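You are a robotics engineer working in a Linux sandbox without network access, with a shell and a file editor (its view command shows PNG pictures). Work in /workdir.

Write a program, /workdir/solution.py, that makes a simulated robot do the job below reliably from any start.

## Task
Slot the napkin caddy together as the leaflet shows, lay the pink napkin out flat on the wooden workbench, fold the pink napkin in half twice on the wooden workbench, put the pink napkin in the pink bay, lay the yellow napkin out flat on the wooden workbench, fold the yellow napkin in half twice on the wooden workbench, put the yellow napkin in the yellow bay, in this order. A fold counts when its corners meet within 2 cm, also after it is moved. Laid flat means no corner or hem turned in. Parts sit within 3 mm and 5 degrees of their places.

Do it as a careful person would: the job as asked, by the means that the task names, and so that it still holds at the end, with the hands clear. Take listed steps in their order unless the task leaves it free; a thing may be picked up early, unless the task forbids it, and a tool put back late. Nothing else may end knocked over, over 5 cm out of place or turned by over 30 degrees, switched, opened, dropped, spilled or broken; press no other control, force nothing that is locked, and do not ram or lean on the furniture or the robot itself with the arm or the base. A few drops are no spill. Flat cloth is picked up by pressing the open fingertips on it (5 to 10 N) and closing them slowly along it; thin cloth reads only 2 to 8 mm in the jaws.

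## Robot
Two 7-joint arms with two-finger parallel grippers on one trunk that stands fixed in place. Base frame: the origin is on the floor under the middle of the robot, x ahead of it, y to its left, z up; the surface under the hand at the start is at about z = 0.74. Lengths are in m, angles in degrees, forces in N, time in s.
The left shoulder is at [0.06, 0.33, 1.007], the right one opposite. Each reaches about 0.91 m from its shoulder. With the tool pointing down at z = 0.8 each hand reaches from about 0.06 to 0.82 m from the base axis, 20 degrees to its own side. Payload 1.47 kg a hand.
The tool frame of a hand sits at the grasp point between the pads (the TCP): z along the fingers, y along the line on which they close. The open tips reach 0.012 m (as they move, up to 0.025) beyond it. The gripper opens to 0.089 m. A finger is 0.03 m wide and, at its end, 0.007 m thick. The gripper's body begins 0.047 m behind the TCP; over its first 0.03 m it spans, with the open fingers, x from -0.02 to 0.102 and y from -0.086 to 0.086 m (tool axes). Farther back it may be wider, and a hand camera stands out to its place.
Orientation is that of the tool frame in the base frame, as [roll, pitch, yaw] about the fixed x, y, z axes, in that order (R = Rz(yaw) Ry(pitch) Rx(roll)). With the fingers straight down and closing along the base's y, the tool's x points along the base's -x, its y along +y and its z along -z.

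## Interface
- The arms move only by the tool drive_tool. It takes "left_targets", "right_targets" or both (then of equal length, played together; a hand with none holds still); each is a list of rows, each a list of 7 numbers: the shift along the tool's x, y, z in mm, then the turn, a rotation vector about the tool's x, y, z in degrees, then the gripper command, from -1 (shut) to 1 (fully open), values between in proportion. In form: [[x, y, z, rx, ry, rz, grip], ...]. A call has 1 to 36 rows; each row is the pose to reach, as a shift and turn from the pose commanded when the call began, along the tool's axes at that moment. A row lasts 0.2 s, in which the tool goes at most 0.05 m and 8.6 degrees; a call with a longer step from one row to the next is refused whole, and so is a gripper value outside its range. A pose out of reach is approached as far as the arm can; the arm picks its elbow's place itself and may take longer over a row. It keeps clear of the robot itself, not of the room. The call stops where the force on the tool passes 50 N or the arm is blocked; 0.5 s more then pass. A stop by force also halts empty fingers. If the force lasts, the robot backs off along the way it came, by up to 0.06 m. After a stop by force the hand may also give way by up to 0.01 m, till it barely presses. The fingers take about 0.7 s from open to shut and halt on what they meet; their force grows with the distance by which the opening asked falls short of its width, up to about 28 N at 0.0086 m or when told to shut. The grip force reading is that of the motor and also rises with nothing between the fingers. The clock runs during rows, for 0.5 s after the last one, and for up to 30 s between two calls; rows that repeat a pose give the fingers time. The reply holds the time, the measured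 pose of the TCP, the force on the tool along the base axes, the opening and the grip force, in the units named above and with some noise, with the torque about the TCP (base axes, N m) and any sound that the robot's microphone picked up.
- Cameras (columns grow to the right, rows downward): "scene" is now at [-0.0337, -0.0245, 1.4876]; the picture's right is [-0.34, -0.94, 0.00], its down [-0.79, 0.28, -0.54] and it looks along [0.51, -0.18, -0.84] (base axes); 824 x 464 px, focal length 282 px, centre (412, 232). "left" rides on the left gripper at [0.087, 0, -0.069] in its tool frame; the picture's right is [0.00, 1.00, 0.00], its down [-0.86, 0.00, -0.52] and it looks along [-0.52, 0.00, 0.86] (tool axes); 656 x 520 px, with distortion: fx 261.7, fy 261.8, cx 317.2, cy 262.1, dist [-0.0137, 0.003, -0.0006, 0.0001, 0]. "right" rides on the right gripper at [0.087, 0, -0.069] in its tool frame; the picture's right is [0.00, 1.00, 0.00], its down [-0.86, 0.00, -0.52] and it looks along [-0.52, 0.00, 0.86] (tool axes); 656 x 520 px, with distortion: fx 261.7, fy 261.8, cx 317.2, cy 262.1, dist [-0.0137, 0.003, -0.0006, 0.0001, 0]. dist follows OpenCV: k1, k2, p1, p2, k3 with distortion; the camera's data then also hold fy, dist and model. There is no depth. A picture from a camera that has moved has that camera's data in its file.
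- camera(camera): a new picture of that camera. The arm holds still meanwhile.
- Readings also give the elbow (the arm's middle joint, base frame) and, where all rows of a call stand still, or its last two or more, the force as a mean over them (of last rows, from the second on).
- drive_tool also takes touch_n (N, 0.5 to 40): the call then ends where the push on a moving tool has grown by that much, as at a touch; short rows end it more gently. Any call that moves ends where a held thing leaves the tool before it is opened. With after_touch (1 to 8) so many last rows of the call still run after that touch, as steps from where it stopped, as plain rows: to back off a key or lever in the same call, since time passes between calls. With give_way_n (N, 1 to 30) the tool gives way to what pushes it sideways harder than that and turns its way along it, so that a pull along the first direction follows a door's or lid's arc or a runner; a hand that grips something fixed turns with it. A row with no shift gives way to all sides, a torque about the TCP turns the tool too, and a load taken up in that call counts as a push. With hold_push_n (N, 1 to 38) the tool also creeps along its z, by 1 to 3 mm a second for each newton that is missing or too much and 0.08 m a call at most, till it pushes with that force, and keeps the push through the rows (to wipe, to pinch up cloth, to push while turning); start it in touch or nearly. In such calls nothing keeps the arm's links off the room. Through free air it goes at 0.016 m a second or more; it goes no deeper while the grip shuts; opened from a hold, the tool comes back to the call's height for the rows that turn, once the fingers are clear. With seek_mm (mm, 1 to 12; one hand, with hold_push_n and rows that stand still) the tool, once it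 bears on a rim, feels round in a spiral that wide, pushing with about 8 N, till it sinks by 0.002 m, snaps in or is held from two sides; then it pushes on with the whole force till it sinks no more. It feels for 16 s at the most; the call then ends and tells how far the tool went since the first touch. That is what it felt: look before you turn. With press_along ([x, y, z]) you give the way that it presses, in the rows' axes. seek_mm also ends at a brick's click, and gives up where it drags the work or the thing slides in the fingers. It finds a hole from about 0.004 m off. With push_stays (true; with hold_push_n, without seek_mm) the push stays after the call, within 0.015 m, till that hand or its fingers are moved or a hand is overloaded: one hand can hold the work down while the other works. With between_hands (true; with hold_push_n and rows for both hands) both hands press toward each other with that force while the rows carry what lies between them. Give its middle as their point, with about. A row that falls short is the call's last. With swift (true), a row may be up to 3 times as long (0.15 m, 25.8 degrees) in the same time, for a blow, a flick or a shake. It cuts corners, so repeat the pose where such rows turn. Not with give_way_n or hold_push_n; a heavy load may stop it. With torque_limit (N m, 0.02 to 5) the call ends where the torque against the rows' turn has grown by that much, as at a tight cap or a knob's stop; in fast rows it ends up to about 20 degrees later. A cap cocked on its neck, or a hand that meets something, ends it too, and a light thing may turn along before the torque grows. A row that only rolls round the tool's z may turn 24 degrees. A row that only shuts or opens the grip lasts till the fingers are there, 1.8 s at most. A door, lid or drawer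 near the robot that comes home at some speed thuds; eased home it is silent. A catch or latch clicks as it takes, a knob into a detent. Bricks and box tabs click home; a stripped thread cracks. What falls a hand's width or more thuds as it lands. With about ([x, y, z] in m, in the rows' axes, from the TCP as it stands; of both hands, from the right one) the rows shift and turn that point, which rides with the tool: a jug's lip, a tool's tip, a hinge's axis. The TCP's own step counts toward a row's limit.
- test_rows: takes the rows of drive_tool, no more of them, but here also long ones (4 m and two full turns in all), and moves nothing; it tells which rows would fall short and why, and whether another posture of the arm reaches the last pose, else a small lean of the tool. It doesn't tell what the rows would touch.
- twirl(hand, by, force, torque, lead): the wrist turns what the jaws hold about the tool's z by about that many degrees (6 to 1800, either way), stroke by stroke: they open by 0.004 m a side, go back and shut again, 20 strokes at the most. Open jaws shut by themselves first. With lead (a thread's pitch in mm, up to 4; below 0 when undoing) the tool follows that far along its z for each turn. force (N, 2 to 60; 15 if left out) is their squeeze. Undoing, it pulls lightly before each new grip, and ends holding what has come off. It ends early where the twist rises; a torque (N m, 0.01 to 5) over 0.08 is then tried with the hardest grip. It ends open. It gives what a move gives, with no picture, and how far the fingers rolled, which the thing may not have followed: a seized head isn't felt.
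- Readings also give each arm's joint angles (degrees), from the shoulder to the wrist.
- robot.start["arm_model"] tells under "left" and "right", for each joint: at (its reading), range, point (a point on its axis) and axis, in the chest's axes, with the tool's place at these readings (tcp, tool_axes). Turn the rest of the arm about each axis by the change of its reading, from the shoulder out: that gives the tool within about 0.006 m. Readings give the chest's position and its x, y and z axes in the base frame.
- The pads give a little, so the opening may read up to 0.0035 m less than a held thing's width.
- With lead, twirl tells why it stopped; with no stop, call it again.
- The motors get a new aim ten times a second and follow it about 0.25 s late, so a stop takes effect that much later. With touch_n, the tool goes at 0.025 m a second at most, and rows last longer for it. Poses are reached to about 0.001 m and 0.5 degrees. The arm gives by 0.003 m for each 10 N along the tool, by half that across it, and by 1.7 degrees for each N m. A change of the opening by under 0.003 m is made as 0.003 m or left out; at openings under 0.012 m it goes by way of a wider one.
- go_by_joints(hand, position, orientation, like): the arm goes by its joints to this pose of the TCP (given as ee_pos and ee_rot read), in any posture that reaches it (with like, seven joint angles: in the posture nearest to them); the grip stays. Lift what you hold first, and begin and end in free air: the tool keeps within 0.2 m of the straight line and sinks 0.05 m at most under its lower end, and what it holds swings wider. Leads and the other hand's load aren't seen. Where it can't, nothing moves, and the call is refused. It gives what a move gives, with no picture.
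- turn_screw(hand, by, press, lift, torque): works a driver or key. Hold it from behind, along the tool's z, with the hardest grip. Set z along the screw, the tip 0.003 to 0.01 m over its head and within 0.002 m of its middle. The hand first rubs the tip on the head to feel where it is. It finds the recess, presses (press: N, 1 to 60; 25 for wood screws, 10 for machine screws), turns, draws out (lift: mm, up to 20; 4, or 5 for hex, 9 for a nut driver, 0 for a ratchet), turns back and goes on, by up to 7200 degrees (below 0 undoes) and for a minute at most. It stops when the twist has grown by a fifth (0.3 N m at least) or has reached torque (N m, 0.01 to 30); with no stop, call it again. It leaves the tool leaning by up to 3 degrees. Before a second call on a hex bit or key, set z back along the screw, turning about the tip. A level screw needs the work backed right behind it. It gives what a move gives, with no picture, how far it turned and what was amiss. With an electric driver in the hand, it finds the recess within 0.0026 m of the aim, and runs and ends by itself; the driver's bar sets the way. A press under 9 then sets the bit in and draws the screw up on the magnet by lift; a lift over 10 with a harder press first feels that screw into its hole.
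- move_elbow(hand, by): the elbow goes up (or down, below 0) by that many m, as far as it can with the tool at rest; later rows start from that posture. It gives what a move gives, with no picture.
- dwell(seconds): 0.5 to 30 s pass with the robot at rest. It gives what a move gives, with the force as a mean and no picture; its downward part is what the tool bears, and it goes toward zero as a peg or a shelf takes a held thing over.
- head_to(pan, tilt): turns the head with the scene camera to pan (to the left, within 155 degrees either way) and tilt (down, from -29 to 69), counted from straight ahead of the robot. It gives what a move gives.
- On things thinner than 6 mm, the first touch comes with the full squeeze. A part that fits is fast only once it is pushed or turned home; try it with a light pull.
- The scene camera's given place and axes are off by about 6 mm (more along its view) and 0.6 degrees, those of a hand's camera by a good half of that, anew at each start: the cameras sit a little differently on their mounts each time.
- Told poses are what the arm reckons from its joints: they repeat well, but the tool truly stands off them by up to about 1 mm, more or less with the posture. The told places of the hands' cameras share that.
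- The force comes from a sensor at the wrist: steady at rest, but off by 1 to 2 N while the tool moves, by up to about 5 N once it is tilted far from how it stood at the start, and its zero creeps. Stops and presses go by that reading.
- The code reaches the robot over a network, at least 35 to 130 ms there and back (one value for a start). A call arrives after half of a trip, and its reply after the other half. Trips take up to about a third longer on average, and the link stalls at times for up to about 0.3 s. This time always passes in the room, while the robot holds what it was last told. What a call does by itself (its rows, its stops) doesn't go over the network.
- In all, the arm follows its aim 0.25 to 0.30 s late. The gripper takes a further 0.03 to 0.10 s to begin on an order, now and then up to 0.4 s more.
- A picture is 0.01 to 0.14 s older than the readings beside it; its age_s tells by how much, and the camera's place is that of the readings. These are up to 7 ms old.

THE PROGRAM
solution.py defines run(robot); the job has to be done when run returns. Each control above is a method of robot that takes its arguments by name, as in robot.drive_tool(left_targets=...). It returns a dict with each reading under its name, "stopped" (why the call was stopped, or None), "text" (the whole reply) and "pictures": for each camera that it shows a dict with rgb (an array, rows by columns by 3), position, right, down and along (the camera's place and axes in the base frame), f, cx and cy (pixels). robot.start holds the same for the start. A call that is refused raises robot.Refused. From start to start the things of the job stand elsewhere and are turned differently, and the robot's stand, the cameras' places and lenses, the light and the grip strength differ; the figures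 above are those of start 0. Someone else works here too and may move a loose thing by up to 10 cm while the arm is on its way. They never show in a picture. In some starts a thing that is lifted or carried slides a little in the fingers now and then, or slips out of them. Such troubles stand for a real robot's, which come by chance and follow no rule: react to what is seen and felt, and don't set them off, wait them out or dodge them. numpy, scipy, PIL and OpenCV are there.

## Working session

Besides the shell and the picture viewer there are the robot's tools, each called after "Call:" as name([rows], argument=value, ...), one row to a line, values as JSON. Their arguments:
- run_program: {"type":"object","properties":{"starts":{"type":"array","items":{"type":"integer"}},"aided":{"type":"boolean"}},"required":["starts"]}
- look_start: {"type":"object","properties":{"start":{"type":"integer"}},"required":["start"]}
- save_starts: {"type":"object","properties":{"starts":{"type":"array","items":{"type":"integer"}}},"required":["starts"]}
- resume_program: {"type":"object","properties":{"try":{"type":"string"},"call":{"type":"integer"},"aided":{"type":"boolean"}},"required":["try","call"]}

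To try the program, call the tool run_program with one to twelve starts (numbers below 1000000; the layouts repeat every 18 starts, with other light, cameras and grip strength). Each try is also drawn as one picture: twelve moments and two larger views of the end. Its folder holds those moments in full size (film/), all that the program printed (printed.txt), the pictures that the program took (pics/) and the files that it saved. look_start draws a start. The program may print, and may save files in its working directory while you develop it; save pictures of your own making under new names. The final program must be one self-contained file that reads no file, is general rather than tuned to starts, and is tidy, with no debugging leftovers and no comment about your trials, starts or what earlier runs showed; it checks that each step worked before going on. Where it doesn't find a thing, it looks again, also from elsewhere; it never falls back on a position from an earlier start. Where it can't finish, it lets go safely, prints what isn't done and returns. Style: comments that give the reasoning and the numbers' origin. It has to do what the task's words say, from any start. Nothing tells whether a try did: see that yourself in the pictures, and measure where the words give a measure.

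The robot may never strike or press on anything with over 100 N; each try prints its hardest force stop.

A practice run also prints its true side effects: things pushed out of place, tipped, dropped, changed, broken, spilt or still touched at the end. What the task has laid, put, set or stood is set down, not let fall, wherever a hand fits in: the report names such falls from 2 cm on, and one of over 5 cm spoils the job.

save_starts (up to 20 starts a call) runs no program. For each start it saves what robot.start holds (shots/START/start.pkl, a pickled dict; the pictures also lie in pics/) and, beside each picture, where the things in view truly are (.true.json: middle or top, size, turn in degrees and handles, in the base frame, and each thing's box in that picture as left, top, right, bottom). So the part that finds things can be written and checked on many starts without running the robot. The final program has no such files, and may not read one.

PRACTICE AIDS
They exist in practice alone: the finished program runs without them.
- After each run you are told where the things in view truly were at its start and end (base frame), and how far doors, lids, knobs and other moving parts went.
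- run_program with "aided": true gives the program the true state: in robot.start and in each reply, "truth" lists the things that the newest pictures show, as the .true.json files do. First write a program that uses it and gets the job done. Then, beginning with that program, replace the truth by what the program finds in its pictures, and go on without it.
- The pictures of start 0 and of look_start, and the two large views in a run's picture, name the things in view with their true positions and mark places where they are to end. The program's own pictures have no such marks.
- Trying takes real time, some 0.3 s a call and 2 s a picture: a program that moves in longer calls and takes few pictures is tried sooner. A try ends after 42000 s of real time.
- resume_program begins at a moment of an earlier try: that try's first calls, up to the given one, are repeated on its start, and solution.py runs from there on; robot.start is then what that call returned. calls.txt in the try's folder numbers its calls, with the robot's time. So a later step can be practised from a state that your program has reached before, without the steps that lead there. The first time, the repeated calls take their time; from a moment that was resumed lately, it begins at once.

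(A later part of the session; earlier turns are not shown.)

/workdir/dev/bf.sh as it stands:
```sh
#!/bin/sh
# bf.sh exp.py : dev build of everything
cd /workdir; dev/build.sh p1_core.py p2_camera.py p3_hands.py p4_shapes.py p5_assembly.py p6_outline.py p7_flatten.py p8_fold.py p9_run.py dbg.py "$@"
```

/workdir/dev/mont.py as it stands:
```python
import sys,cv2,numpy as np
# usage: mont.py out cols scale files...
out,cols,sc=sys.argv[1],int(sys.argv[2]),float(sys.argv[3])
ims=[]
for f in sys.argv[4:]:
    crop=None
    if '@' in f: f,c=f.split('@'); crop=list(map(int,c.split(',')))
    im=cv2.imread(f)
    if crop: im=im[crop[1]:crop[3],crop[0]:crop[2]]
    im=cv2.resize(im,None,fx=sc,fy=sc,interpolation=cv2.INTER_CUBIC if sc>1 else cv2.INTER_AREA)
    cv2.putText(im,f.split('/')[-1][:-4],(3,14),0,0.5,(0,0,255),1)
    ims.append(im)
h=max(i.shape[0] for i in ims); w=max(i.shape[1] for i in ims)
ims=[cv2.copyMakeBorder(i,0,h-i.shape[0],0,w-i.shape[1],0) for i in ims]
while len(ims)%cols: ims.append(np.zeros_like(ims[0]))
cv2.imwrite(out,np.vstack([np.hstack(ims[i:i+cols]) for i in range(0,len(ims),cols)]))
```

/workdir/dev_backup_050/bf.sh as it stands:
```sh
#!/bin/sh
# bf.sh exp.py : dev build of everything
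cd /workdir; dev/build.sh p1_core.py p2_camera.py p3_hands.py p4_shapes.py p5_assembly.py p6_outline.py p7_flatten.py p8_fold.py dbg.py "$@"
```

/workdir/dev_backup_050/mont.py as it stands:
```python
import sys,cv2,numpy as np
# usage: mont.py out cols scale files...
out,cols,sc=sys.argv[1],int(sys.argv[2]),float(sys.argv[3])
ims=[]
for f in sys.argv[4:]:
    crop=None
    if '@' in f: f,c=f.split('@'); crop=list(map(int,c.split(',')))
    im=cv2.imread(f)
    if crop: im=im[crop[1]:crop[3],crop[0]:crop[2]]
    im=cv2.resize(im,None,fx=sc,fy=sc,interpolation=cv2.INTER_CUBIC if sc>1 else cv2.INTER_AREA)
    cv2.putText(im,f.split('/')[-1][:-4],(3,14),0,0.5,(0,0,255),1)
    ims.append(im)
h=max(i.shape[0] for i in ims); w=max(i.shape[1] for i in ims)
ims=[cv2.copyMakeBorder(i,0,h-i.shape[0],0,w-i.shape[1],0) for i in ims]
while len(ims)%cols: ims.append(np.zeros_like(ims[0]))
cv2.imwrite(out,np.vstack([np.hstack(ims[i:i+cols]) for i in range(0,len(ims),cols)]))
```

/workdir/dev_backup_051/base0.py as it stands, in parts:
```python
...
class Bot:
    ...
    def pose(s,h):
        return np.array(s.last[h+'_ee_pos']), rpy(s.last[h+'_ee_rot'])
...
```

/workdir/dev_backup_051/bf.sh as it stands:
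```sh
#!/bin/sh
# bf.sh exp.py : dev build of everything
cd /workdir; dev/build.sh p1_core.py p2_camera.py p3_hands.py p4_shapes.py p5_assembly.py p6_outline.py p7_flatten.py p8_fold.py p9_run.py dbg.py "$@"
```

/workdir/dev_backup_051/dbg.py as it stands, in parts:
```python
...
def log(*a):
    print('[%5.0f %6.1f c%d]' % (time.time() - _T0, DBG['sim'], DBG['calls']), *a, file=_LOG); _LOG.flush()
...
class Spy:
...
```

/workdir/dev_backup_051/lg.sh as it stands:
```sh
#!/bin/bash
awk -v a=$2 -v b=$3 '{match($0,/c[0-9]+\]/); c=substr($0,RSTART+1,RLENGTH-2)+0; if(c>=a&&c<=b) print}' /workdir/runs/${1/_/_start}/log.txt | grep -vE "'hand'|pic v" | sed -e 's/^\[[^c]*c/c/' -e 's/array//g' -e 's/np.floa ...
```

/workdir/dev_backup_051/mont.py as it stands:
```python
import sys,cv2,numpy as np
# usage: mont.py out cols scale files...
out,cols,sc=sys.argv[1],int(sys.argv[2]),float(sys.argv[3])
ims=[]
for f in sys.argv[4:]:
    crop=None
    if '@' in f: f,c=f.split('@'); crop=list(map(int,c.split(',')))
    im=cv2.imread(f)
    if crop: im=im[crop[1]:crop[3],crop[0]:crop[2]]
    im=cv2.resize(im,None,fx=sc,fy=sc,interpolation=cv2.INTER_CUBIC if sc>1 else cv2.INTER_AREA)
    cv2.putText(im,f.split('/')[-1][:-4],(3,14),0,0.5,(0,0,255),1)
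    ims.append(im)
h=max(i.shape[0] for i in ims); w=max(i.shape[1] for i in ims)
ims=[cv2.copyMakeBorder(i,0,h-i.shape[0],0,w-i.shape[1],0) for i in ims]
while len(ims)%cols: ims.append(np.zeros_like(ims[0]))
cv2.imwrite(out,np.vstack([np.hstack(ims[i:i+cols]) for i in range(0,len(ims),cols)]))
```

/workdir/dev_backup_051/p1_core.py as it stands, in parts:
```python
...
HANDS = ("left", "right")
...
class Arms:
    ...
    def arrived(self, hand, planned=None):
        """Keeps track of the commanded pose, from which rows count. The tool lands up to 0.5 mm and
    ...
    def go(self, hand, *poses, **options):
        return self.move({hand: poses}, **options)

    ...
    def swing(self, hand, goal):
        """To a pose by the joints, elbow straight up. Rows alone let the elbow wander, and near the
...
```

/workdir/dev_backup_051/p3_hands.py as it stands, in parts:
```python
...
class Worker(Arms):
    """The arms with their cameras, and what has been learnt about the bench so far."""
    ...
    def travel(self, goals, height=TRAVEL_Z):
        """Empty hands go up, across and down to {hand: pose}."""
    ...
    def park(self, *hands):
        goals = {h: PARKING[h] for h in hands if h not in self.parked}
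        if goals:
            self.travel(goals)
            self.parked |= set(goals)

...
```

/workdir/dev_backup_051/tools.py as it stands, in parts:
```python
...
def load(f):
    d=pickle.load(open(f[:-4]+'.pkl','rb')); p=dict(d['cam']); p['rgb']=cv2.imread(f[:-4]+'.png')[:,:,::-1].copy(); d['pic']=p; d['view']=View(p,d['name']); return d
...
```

```bash
cd /workdir && grep -n "SPACE\| LIP " runs/052_start116/log.txt | cut -c1-200; grep -A7 " LIP " runs/052_start116/log.txt | grep -v "pic v\|'hand'" | sed -e 's/^\[[^c]*c/c/' -e 's/array//g' -e 's/np.float64//g' -e 's/\b0\.\([0-9]\)/.\1/g' -e 's/, / /g' | cut -c1-420 | head -24
```

```text
244:[  722  320.5 c203] SPACE {'near': np.float64(0.19699996948242188), 'end': np.float64(0.468), 'y': np.float64(0.13133068175506013), 'left': np.float64(0.4578757471442223), 'other_napkin': inf, 're
935:[ 5036 1342.7 c746] LIP [0.0015, 0.002]
1047:[ 5637 1504.8 c832] LIP [0.0015, 0.0015]
1364:[ 6938 1973.3 c1080] LIP [0.0, 0.002]
c746] LIP [.0015 .002]
c747]     l[.2056 .2285 .7897][179.9 -.1 90.8] F[.2 .1 .3] o0.0015 j7=167 r[.204 .0133 .7774][-180.0 .1 -89.0] F[.6 1.1 -.4] o0.0020 j7=157  left hand out of reach approached as far as the arm can: row 20 (row 20: the arm would meet the robot's body; short by .014 m and .0 degrees)
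c748]     l[.2009 .2285 .7771][180.0 .1 91.2] F[.6 .3 .0] o0.0015 j7=172 r[.2041 .0133 .7773][-180.0 .1 -89.0] F[.6 .9 -.2] o0.0020 j7=157 
c749]     l[.201 .2285 .7773][-179.9 .0 91.3] F[.16 .04 .16] o0.0451 j7=173 r[.204 .0132 .7773][-180.0 .1 -89.0] F[.56 .92 -.36] o0.0449 j7=157 
c750]     l[.2002 .2289 .8792][179.9 .0 91.3] F[.0 .2 .0] o0.0451 j7=176 r[.2042 .0131 .8799][-179.9 .3 -88.9] F[.4 1.0 -.2] o0.0449 j7=154 
c751]     r[.2037 .0127 .9298][180.0 .1 -89.0] F[.4 1.0 -.6] o0.0449 j7=154 
c753]     r[.2698 -.5496 .9998][179.9 .0 70.2] F[.67 .87 -.38] o0.0449 j7=-115 
--
c832] LIP [.0015 .0015]
c833]     l[.2069 .2389 .7752][-179.7 .1 88.9] F[-.2 -.2 .5] o0.0015 j7=166 r[.206 .0245 .7767][180.0 -.1 -90.6] F[.6 1.3 -.7] o0.0015 j7=160 
c834]     l[.207 .2396 .7754][-179.7 .1 89.0] F[.02 .06 .19] o0.0451 j7=166 r[.2064 .0251 .777][180.0 -.1 -90.6] F[.72 1.11 -.63] o0.0451 j7=160 
c835]     l[.2054 .2407 .88][179.9 .1 89.1] F[-.2 -.1 .2] o0.0451 j7=171 r[.2062 .025 .8804][-179.9 .1 -90.7] F[.6 1.2 -.6] o0.0451 j7=157 
c836]     r[.2059 .0244 .9302][180.0 .0 -90.6] F[.4 1.1 -.1] o0.0451 j7=156 
c838]     r[.2702 -.5503 .9999][-179.7 -.1 70.3] F[.82 1.08 -.61] o0.0451 j7=-115 
c839]     l[.2058 .2404 .9305][-179.9 .2 89.1] F[.3 .0 .0] o0.0451 j7=165 
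--
c1080] LIP [.0 .002]
c1081]     l[.4266 .2306 .9299][-180.0 .1 90.8] F[.2 1.0 -.7] o0.0000 j7=102 
c1082]     l[.4252 .2299 .8003][-178.2 -.1 90.4] F[.1 .4 .1] o0.0299 j7=106 
c1083]     l[.4254 .2296 .7677][-178.2 -.2 90.4] F[.1 .6 .0] o0.0299 j7=108 
c1084]    {'hold_push_n': 10} l[.4133 .2295 .7654][-178.6 .1 90.6] F[2.2 .4 8.4] o0.0033 j7=108 
c1085]     l[.4101 .2303 .7797][-179.5 .2 90.6] F[.2 .2 -.1] o0.0020 j7=107 
c1086]     l[.4131 .2284 .7853][-180.0 -.3 90.6] F[.0 .3 -.2] o0.0020 j7=108 
c1086] PINCH 2 [.002]
```

```bash
cd /workdir && grep -h "short\|body" runs/052_start1*/log.txt | grep -v "as much as was asked" | sed -e 's/^\[[^c]*c/c/' -e 's/array//g' -e 's/np.float64//g' -e 's/\b0\.\([0-9]\)/.\1/g' -e 's/, / /g' -e 's/F\[[^]]*\]//g' | cut -c1-330 | awk 'NR%2==1' | head -30
```

```text
c699]     l[.2866 .1737 1.0079][-179.9 -.1 6.2]  o0.0020 j7=43 r[.4936 .1939 .9981][180.0 -.1 6.2]  o0.0072 j7=44  right hand out of reach approached as far as the arm can: row 6 (row 6: the arm is stretched; short by .01 m and .0 degrees)
c646]     l[.7052 .2973 .9233][179.8 .0 45.5]  o0.0019 j7=49 r[.5697 .1586 .912][179.9 .0 45.5]  o0.0019 j7=-1  right hand out of reach approached as far as the arm can: row 6 (row 6: the arm is stretched; short by .011 m and .0 degrees)
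c289]     l[.2303 .237 .7962][178.4 .0 -89.3]  o0.0000 j7=-77  left hand out of reach approached as far as the arm can: row 1 (row 1: the arm would meet the robot's body; short by .012 m and .0 degrees)
c291]    {'hold_push_n': 4} l[.2302 .237 .7962][178.5 .0 -89.4]  o0.0000 j7=-77  left hand out of reach approached as far as the arm can: row 1 (row 1: the arm would meet the robot's body; short by .029 m and .0 degrees)
c395]    {'hold_push_n': 4} l[.1987 .2221 .7626][178.6 -.1 -89.8]  o0.0605 j7=-11  left hand out of reach approached as far as the arm can: row 8 (row 8: the arm would meet the robot's body; short by .002 m and .0 degrees)
c463]     l[.2156 .2434 .7745][178.0 .0 .0]  o0.0297 j7=72 r[.431 .246 .7679][178.0 .0 2.7]  o0.0299 j7=56  left hand out of reach approached as far as the arm can: row 1 (row 1: the arm would meet the robot's body; short by .007 m and .0 degrees)
c489]     l[.2141 .2424 .7745][178.2 .1 -3.3]  o0.0299 j7=69 r[.4229 .2402 .7679][178.0 .1 1.7]  o0.0299 j7=57  left hand out of reach approached as far as the arm can: row 1 (row 1: the arm would meet the robot's body; short by .007 m and .0 degrees)
c712]    {'hold_push_n': 4} l[.2353 .2335 .767][178.4 -.1 -89.5]  o0.0000 j7=-76  left hand out of reach approached as far as the arm can: row 1 (row 1: the arm would meet the robot's body; short by .0 m and .0 degrees)
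c818]    {'hold_push_n': 4} l[.227 .2416 .7658][-178.9 .0 89.5]  o0.0323 j7=150  left hand out of reach approached as far as the arm can: row 5 (row 5: the arm would meet the robot's body; short by .004 m and .0 degrees)
c1029]     l[.2192 .2382 .774][178.1 .1 89.2]  o0.0297 j7=165 r[.2232 .0273 .768][-178.0 .1 -90.0]  o0.0304 j7=169  left hand out of reach approached as far as the arm can: row 2 (row 2: the arm would meet the robot's body; short by .006 m and .0 degrees)
c1066]    {'hold_push_n': 4} l[.2336 .2287 .7661][178.6 .0 -88.7]  o0.0128 j7=-74  left hand out of reach approached as far as the arm can: row 3 (row 3: the arm would meet the robot's body; short by .007 m and .0 degrees)
c1186]     l[.2328 .2375 .789][-178.4 .0 89.9]  o0.0000 j7=102  left hand out of reach approached as far as the arm can: row 1 (row 1: the arm would meet the robot's body; short by .005 m and .0 degrees)
c1188]    {'hold_push_n': 4} l[.2329 .2374 .7892][-178.5 .0 89.9]  o0.0000 j7=102  left hand out of reach approached as far as the arm can: row 1 (row 1: the arm would meet the robot's body; short by .021 m and .0 degrees)
c456]    {'hold_push_n': 4} l[.2474 .2471 .7659][178.9 -.1 -89.6]  o0.0315 j7=-66  left hand out of reach approached as far as the arm can: row 5 (row 5: joint 4 at its end (1 is at the shoulder); short by .004 m and .0 degrees)
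c289]    {'hold_push_n': 4} l[.2367 .2376 .7634][178.3 -.2 -89.8]  o0.0600 j7=-79  left hand out of reach approached as far as the arm can: row 8 (row 8: the arm would meet the robot's body; short by .005 m and .0 degrees)
c505]    {'hold_push_n': 4} l[.2379 .2388 .7627][-178.6 .0 89.8]  o0.0600 j7=100  left hand out of reach approached as far as the arm can: row 8 (row 8: the arm would meet the robot's body; short by .001 m and .0 degrees)
```

```bash
cd /workdir && grep -h " SPACE " runs/052_start1*/log.txt | sed -e 's/np.float64//g' -e 's/^\[[^]]*\]//' | python3 -c "
import sys,re
for l in sys.stdin: print([round(float(x),3) for x in re.findall(r'-?\d+\.\d+',l)[:4]],end=' ')
"; echo; n=$(grep -B3 -m1 " EDGES " runs/052_start116/log.txt | grep -o "pic v[0-9]*" | cut -c5-); python3 dev/mont.py dev/v.png 2 1.1 runs/052_start116/$n.png runs/052_start116/v074.png; cat dev/sum.py
```

```text
[0.249, 0.558, 0.19, 0.409] [0.248, 0.55, 0.18, 0.409] [0.247, 0.558, 0.221, 0.562] [0.247, 0.558, 0.22, 0.561] [0.299, 0.58, 0.22, 0.561] [0.299, 0.58, 0.221, 0.562] [0.247, 0.548, 0.194, 0.411] [0.247, 0.556, 0.204, 0.409] [0.249, 0.599, 0.239, 0.408] [0.249, 0.599, 0.24, 0.41] [0.249, 0.556, 0.189, 0.408] [0.249, 0.556, 0.189, 0.408] [0.249, 0.562, 0.121, 0.46] [0.249, 0.56, 0.12, 0.459] [0.197, 0.468, 0.131, 0.458] [0.197, 0.516, 0.133, 0.462] [0.197, 0.516, 0.133, 0.46] [0.199, 0.496, 0.131, 0.462] [0.199, 0.496, 0.131, 0.462] [0.199, 0.53, 0.071, 0.41] [0.199, 0.528, 0.07, 0.409] 
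import sys,re
# sum.py runs... : one compact line per run
for r in sys.argv[1:]:
    out=[]; pic=''
    for l in open(r+'/log.txt'):
        m=re.match(r'\[[^\]]*c(\d+)\] (.*)',l)
        if not m: continue
        c,t=m.groups(); w=t.split()
        if not w: continue
        if w[0]=='pic': pic=str(int(w[1][1:]))
        elif w[0]=='STATE':
            if w[1]=='seen': out.append('\n  v%s c%s %s'%(pic,c,w[5]))
            elif w[1]!='peek':
                d=re.search(r' d (\[[^\]]*\])',t).group(1); out.append('**%s %s'%(w[1],d.replace(' ','')))
        elif w[0]=='RECT':
            a=re.findall(r'-?[\d.]+',t[4:]); a=[float(x) for x in a]
            if a[3]>110 and a[4]>110 and max(a[5:9])<31: out.append('R(y%.0f %.0fx%.0f g%s b%.0f d%.0f)'%(a[2],a[3],a[4],'/'.join('%.0f'%g for g in a[5:9]),a[9],a[10]))
        elif w[0]=='PAIR': out.append('%.1f'%float(w[1]))
        elif w[0]=='TWO': out.append(w[1][:4]+'%+.0f'%float(w[-1]))
        elif w[0]=='ONE': out.append('ONE')
        elif w[0] in('PINCH','LIP','OVER','FACE','WIDTH'):
            a=re.findall(r'\d\.\d+',t); out.append(w[0][0].lower()+','.join('%.0f'%(float(x)*(1000 if float(x)>0.1 else 10000)) for x in a))
        elif w[0]=='SPACE': a=re.findall(r'-?\d\.\d+',t); out.append('SPACE '+' '.join('%.3f'%float(x) for x in a[:4]))
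        elif w[0] in('IRON','DRAG','SPOILT','FAILED','BAY','NOTE'): out.append(t[:60] if w[0] in('SPOILT','FAILED','NOTE') else w[0])
        elif w[0]=='EDGE': out.append('over%.0f'%(1000*float(w[-1])))
        elif w[0]=='CAL': out.append('CAL%.1f'%float(w[-1]))
        if re.search(r'50 N|blocked|short',t): out.append('!!c%s %s'%(c,t[-70:]))
    print('==',r,' '.join(out).replace('\n ',' |'))
```

View /workdir/dev/v.png

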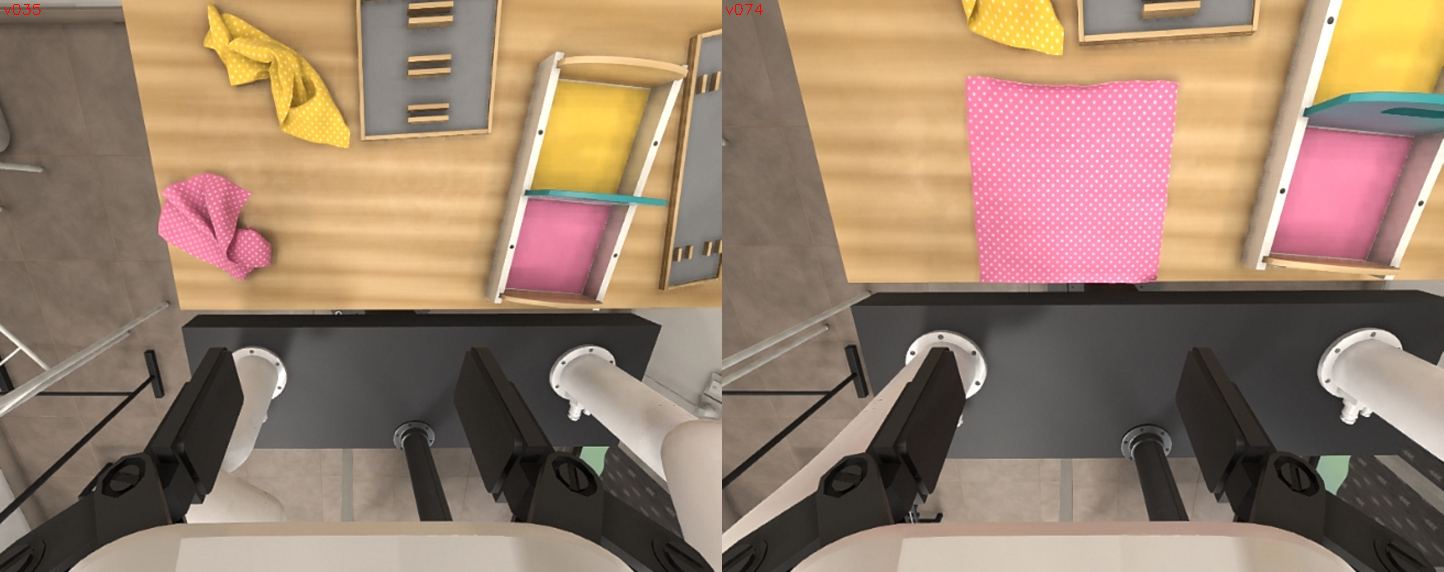

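```bash
cd /workdir && python3 - <<'EOF'
import json,glob,numpy as np
X0=[.25,.25,.25,.3,.25,.25,.25,.25,.2,.2,.2,.2,.2,.25,.3,.25,.2,.2]
for n in range(18):
    T=json.load(open(glob.glob(f'shots/{n}/**/*scene*.true.json',recursive=True)[0])); T=T if isinstance(T,list) else T.get('things',T)
    if n==0: print([ (t['name']) for t in T]); print([t for t in T if 'tray' in t['name']])
    c=[t for t in T if t['name']=='napkin caddy'][0]
    for t in T:
        if 'tray' in t['name'] and min(t['size'][:2])>0.15:
            print(n,X0[n],'tray',t['centre'],t['size'],[v for k,v in t.items() if 'turn' in k or 'yaw' in k],'caddy',c['centre'][:2],[v for k,v in c.items() if 'turn' in k or 'yaw' in k])
EOF
```

```text
['caddy side', 'caddy side', 'caddy end board', 'caddy end board', 'caddy divider', 'pink napkin', 'wooden workbench', 'pink bay', 'yellow napkin', 'yellow bay', 'napkin caddy', 'board tray', 'narrow tray']
[{'name': 'board tray', 'centre': [0.674, -0.14, 0.751], 'size': [0.2, 0.18, 0.022], 'yaw': -97.0, 'tilt': 0, 'foot_top_z': [0.74, 0.762], 'box': [348, 157, 411, 204]}, {'name': 'narrow tray', 'centre': [0.472, -0.571, 0.747], 'size': [0.1, 0.39, 0.014], 'yaw': -88.0, 'tilt': 0, 'foot_top_z': [0.74, 0.754], 'box': [474, 150, 562, 238]}]
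0 0.25 tray [0.674, -0.14, 0.751] [0.2, 0.18, 0.022] [-97.0] caddy [0.473, -0.39] [-90.0]
1 0.25 tray [0.641, -0.058, 0.751] [0.2, 0.18, 0.022] [-91.0] caddy [0.473, -0.29] [-90.0]
3 0.3 tray [0.675, 0.111, 0.751] [0.2, 0.18, 0.022] [-90.0] caddy [0.523, -0.14] [-90.0]
4 0.25 tray [0.651, -0.032, 0.751] [0.2, 0.18, 0.022] [-85.0] caddy [0.538, -0.255] [-92.0]
5 0.25 tray [0.617, -0.027, 0.751] [0.2, 0.18, 0.022] [-93.0] caddy [0.473, -0.29] [-90.0]
6 0.25 tray [0.656, -0.038, 0.751] [0.2, 0.18, 0.022] [-76.0] caddy [0.473, -0.29] [-90.0]
8 0.2 tray [0.578, 0.026, 0.751] [0.2, 0.18, 0.022] [-87.0] caddy [0.398, -0.217] [-95.0]
9 0.2 tray [0.623, 0.002, 0.751] [0.2, 0.18, 0.022] [-86.0] caddy [0.554, -0.228] [-88.0]
10 0.2 tray [0.607, 0.0, 0.751] [0.2, 0.18, 0.022] [-109.0] caddy [0.423, -0.24] [-90.0]
11 0.2 tray [0.631, -0.028, 0.751] [0.2, 0.18, 0.022] [-89.0] caddy [0.399, -0.286] [93.0]
12 0.2 tray [0.603, -0.17, 0.751] [0.2, 0.18, 0.022] [-90.0] caddy [0.448, -0.416] [-102.0]
13 0.25 tray [0.654, 0.04, 0.751] [0.2, 0.18, 0.022] [-78.0] caddy [0.473, -0.19] [-90.0]
14 0.3 tray [0.706, 0.008, 0.751] [0.2, 0.18, 0.022] [-103.0] caddy [0.523, -0.24] [-90.0]
15 0.25 tray [0.63, -0.039, 0.751] [0.2, 0.18, 0.022] [-90.0] caddy [0.473, -0.29] [-90.0]
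16 0.2 tray [0.6, -0.012, 0.751] [0.2, 0.18, 0.022] [-80.0] caddy [0.423, -0.24] [-90.0]
17 0.2 tray [0.607, 0.009, 0.751] [0.2, 0.18, 0.022] [-90.0] caddy [0.423, -0.24] [-90.0]
```

```bash
cd /workdir && grep -h -B7 "IRON right" runs/051_start*/log.txt runs/052_start*/log.txt | grep -v "pic v" | sed -e 's/^\[[^c]*c/c/' -e 's/array//g' -e 's/np.float64//g' -e 's/\b0\.\([0-9]\)/.\1/g' -e 's/, / /g' -e 's/F\[[^]]*\]//g' -e "s/'orient.*}//" | grep "IRON\|short" | cut -c1-260 | head -24; head -c 1500 runs/052_start116/calls.txt
```

```text
c431]     r[.1984 .2424 .8601][-178.8 .0 44.3]  o0.0604 j7=32  right hand out of reach approached as far as the arm can: row 4 (row 4: the arm would meet the other arm; short by .033 m and .0 degrees)
c432]     r[.1985 .2424 .86][-178.8 .1 44.3]  o0.0604 j7=32  right hand out of reach approached as far as the arm can: row 1 (row 1: the arm would meet the other arm; short by .035 m and .0 degrees)
c432] IRON right [.1881 .2531] [-.7006  .7136]
c461]     r[.1986 .2425 .8593][-178.5 -.2 44.3]  o0.0600 j7=32  right hand out of reach approached as far as the arm can: row 4 (row 4: the arm would meet the other arm; short by .035 m and .0 degrees)
c462]     r[.1986 .2425 .859][-178.6 -.1 44.3]  o0.0600 j7=32  right hand out of reach approached as far as the arm can: row 1 (row 1: the arm would meet the other arm; short by .035 m and .0 degrees)
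c462] IRON right [.1879 .2531] [-.7004  .7137]
1 3.5 s go_by_joints
2 6.8 s go_by_joints
3 8.0 s drive_tool
4 8.1 s camera
5 11.4 s go_by_joints
6 12.6 s drive_tool
7 12.7 s camera
8 14.6 s go_by_joints
9 15.8 s drive_tool
10 18.4 s go_by_joints
11 19.6 s drive_tool
12 19.6 s camera
13 22.0 s go_by_joints
14 24.0 s drive_tool
15 24.0 s camera
16 25.6 s go_by_joints
17 27.2 s drive_tool
18 27.3 s camera
19 28.6 s drive_tool
20 30.7 s go_by_joints
21 31.9 s drive_tool
22 32.0 s camera
23 36.5 s go_by_joints
24 37.8 s drive_tool
25 37.9 s camera
26 42.2 s go_by_joints
27 43.4 s drive_tool
28 45.0 s go_by_joints
29 46.2 s drive_tool
30 46.3 s camera
31 48.2 s go_by_joints
32 49.4 s drive_tool
33 49.5 s camera
34 51.7 s go_by_joints
35 54.0 s drive_tool
36 54.1 s camera
37 55.4 s drive_tool
38 58.2 s go_by_joints
39 59.4 s drive_tool
40 59.5 s camera
41 62.9 s go_by_joints
42 64.1 s drive_tool
43 64.2 s camera
44 71.0 s go_by_joints
45 72.2 s drive_tool
46 72.3 s camera
47 78.9 s go_by_joints
48 80.1 s drive_tool
49 80.2 s camera
50 85.3 s go_by_joints
51 86.7 s drive_tool
52 86.8 s camera
53 87.7 s drive_tool
54 92.6 s drive_tool
55 93.8 s drive_tool
56 94.8 s drive_tool
57 99.0 s drive_tool
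58 99.1 s camera
59 101.1 s drive_tool
60 102.5 s drive_tool
61 103.9 s drive_tool
62 105.3 s drive_tool
63 107.2 s drive_tool
64 108.6 s drive_tool
65 110.5 s drive_tool
66 111.5 s drive_tool
67 112.2 s drive_tool
68 113.5 s drive_tool
69 114.7 s drive_tool
70 116.4 s drive_tool
71 117.7 s drive_tool
72 118.5 s drive_tool
73 121.1 s go_b
```

```bash
cd /workdir && cp -r dev dev_backup_052 && cat > dev/exp13.py <<'EOF'
def run(robot):
    robot = Spy(robot); w = Worker(robot); w.park(*HANDS)
    def rep(tag, h): log('NOTE', tag, w.reading[h+'_ee_pos'], w.reading[h+'_joint angles'], w.reading[h+'_elbow'], [l[-90:] for l in w.reading['text'].split('\n') if 'short' in l])
    for yaw, end in ((90, (0.215, 0.24)), (270, (0.215, 0.24)), (180, (0.225, 0.25)), (360, (0.225, 0.25))):
        for by in (0, -0.03, -0.08):
            w.travel({'left': pose((0.4, 0.2), 0.93, yaw, 0, 0, 0)})
            w.swing('left', pose((0.245, 0.23), 0.93, yaw, 0, 0, 0))
            if by:
                w.reading = robot.move_elbow(hand='left', by=by); w.arrived('left'); rep('elbow', 'left')
            w.go('left', pose(z=0.775), pose(end, 0.772)); rep('L %d %.2f' % (yaw, by), 'left')
            w.go('left', pose((0.26, 0.22), 0.93))
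    w.park('left')
    for yaw, end in ((-270, (0.215, 0.24)), (-180, (0.225, 0.25))):
        w.travel({'right': pose((0.245, 0.23), 0.80, yaw, 0, 0, 0.06)})
        w.go('right', pose(end, 0.772)); rep('R %d' % yaw, 'right')
        w.go('right', pose((0.3, 0.1), 0.93))
EOF
cat > /tmp/e.py <<'EOF'
EOF
dev/bf.sh exp13.py
```

```text
(no output)
```

Call:
run_program(starts=[8], aided=true)

```text
start 8: the program ran to its end; ended at 157 s after 91 calls; force stops 0; side effects: none; picture: runs/053_start8/film.png
truly, at the start (base frame, m): caddy side middle [0.443, -0.466, 0.762], turned -78.0 degrees; caddy side middle [0.433, -0.417, 0.762], turned 102.0 degrees; caddy end board middle [0.518, 0.023, 0.776], turned -87.0 degrees; caddy end board middle [0.578, 0.026, 0.776], turned -87.0 degrees; caddy divider middle [0.638, 0.029, 0.796], turned -87.0 degrees; pink napkin middle [0.339, 0.346, 0.754], its own corners [[0.312, 0.355, 0.741], [0.309, 0.287, 0.741], [0.407, 0.301, 0.741], [0.34, 0.477, 0.731]], 35% lying open; wooden workbench top [0.598, -0.31, 0.74], turned -90.0 degrees; pink bay top [0.315, -0.21, 0.748], turned -95.0 degrees; yellow napkin middle [0.577, 0.254, 0.753], its own corners [[0.659, 0.335, 0.749], [0.598, 0.313, 0.741], [0.474, 0.14, 0.742], [0.606, 0.238, 0.751]], 26% lying open; yellow bay top [0.481, -0.224, 0.748], turned -95.0 degrees; napkin caddy middle [0.398, -0.217, 0.756], turned -95.0 degrees; board tray middle [0.578, 0.026, 0.751], turned -87.0 degrees; narrow tray middle [0.438, -0.442, 0.747], turned -78.0 degrees
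truly, at the end (base frame, m): caddy side middle [0.443, -0.466, 0.762], turned -78.0 degrees; caddy side middle [0.433, -0.417, 0.762], turned 102.0 degrees; caddy end board middle [0.518, 0.023, 0.776], turned -87.0 degrees; caddy end board middle [0.578, 0.026, 0.776], turned -87.0 degrees; caddy divider middle [0.638, 0.029, 0.796], turned -87.0 degrees; pink napkin middle [0.339, 0.346, 0.754], its own corners [[0.312, 0.355, 0.741], [0.309, 0.287, 0.741], [0.407, 0.301, 0.741], [0.34, 0.477, 0.731]], 35% lying open; pink bay top [0.315, -0.21, 0.748], turned -95.0 degrees; yellow napkin middle [0.577, 0.254, 0.753], its own corners [[0.659, 0.335, 0.749], [0.598, 0.313, 0.741], [0.474, 0.14, 0.742], [0.606, 0.238, 0.751]], 26% lying open; yellow bay top [0.481, -0.224, 0.748], turned -95.0 degrees; board tray middle [0.578, 0.026, 0.751], turned -87.0 degrees; napkin caddy middle [0.398, -0.217, 0.756], turned -95.0 degrees
```

```bash
cd /workdir && grep NOTE runs/053_start8/log.txt | sed -e 's/^\[[^c]*c/c/' -e 's/\b0\.\([0-9]\)/.\1/g' -e 's/, / /g' | cut -c1-250
```

```text
c7] NOTE L 90 .00 [.2151 .2392 .7715] [73.2 -75.7 -78.7 180.8 -79.0 75.5 -15.9] [.028 .614 1.0889] []
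c12] NOTE elbow [.2451 .2304 .9299] [58.5 -62.0 -25.8 163.8 -23.1 76.8 -38.7] [-.0438 .544 1.1859] []
c13] NOTE L 90 -.03 [.2158 .2394 .7717] [73.3 -73.2 -77.6 180.5 -77.7 73.1 -16.2] [.0288 .6099 1.102] []
c18] NOTE elbow [.2452 .2302 .9302] [78.3 -73.2 -39.2 161.9 -37.1 87.4 -23.0] [.0381 .6 1.1309] []
c19] NOTE L 90 -.08 [.2157 .2398 .772] [72.0 -70.6 -76.0 180.8 -76.2 70.3 -17.2] [.025 .604 1.1171] []
c24] NOTE L 270 .00 [.2143 .239 .7719] [72.7 -72.3 -76.7 181.0 -77.2 72.2 163.9] [.0269 .6079 1.107] []
c29] NOTE elbow [.2453 .23 .9299] [-3.0 -62.6 27.0 163.8 24.1 77.1 94.5] [-.177 .2939 1.1831] []
c30] NOTE L 270 -.03 [.2145 .2387 .7718] [72.7 -72.0 -76.6 180.9 -77.0 71.8 163.8] [.0271 .6079 1.1089] []
c35] NOTE elbow [.2451 .2298 .9299] [-19.9 -72.1 38.3 162.3 36.1 86.1 80.9] [-.1789 .2091 1.1362] []
c37] NOTE L 270 -.08 [.2154 .2392 .7727] [73.1 -73.8 -77.3 180.7 -77.6 73.7 163.7] [.0281 .611 1.1001] []
c42] NOTE L 180 .00 [.2249 .2494 .7718] [67.9 -63.8 -73.0 180.2 -73.0 63.8 68.2] [.01 .586 1.1499] []
c47] NOTE elbow [.2455 .2302 .9304] [58.1 -61.9 -25.3 163.9 -22.9 76.7 51.1] [-.046 .5419 1.1871] []
c48] NOTE L 180 -.03 [.2242 .2495 .7713] [68.4 -66.0 -74.4 180.3 -74.6 65.9 68.7] [.0109 .5921 1.139] []
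c53] NOTE elbow [.2451 .2301 .93] [78.2 -73.1 -39.0 162.1 -37.1 87.3 67.0] [.038 .5991 1.131] []
c54] NOTE L 180 -.08 [.2253 .2498 .772] [66.4 -61.2 -71.1 180.6 -71.5 61.0 66.9] [.0059 .5779 1.1629] []
c61] NOTE L 360 .00 [.2447 .2305 .8532] [-11.6 -63.4 46.0 172.1 43.6 69.3 174.8] [-.1731 .244 1.171] [" can: row 1 (row 1: the arm would meet the robot's body; short by .029 m and .0 degrees)"]
c67] NOTE elbow [.2451 .2306 .9299] [-14.4 -68.4 34.6 162.9 32.4 82.7 175.0] [-.181 .2369 1.1551] []
c69] NOTE L 360 -.03 [.2444 .2305 .8525] [-11.3 -63.1 45.8 172.3 43.4 69.0 174.4] [-.173 .2452 1.1722] [" can: row 1 (row 1: the arm would meet the robot's body; short by .028 m and .0 degrees)"]
c75] NOTE elbow [.2456 .2292 .9308] [-14.8 -68.3 35.1 162.5 32.5 82.9 175.5] [-.18 .2351 1.1552] []
c77] NOTE L 360 -.08 [.2448 .2293 .8529] [-11.3 -63.6 46.4 172.2 43.9 69.1 175.0] [-.1739 .244 1.17] [" can: row 1 (row 1: the arm would meet the robot's body; short by .029 m and .0 degrees)"]
c83] NOTE R -270 [.2156 .2404 .7725] [83.5 37.7 -10.0 98.0 8.4 44.9 159.4] [.0939 -.1119 1.2069] []
c87] NOTE R -180 [.2258 .2501 .7727] [73.7 39.3 .4 94.5 -.3 46.2 74.4] [.123 -.1129 1.2011] []
```

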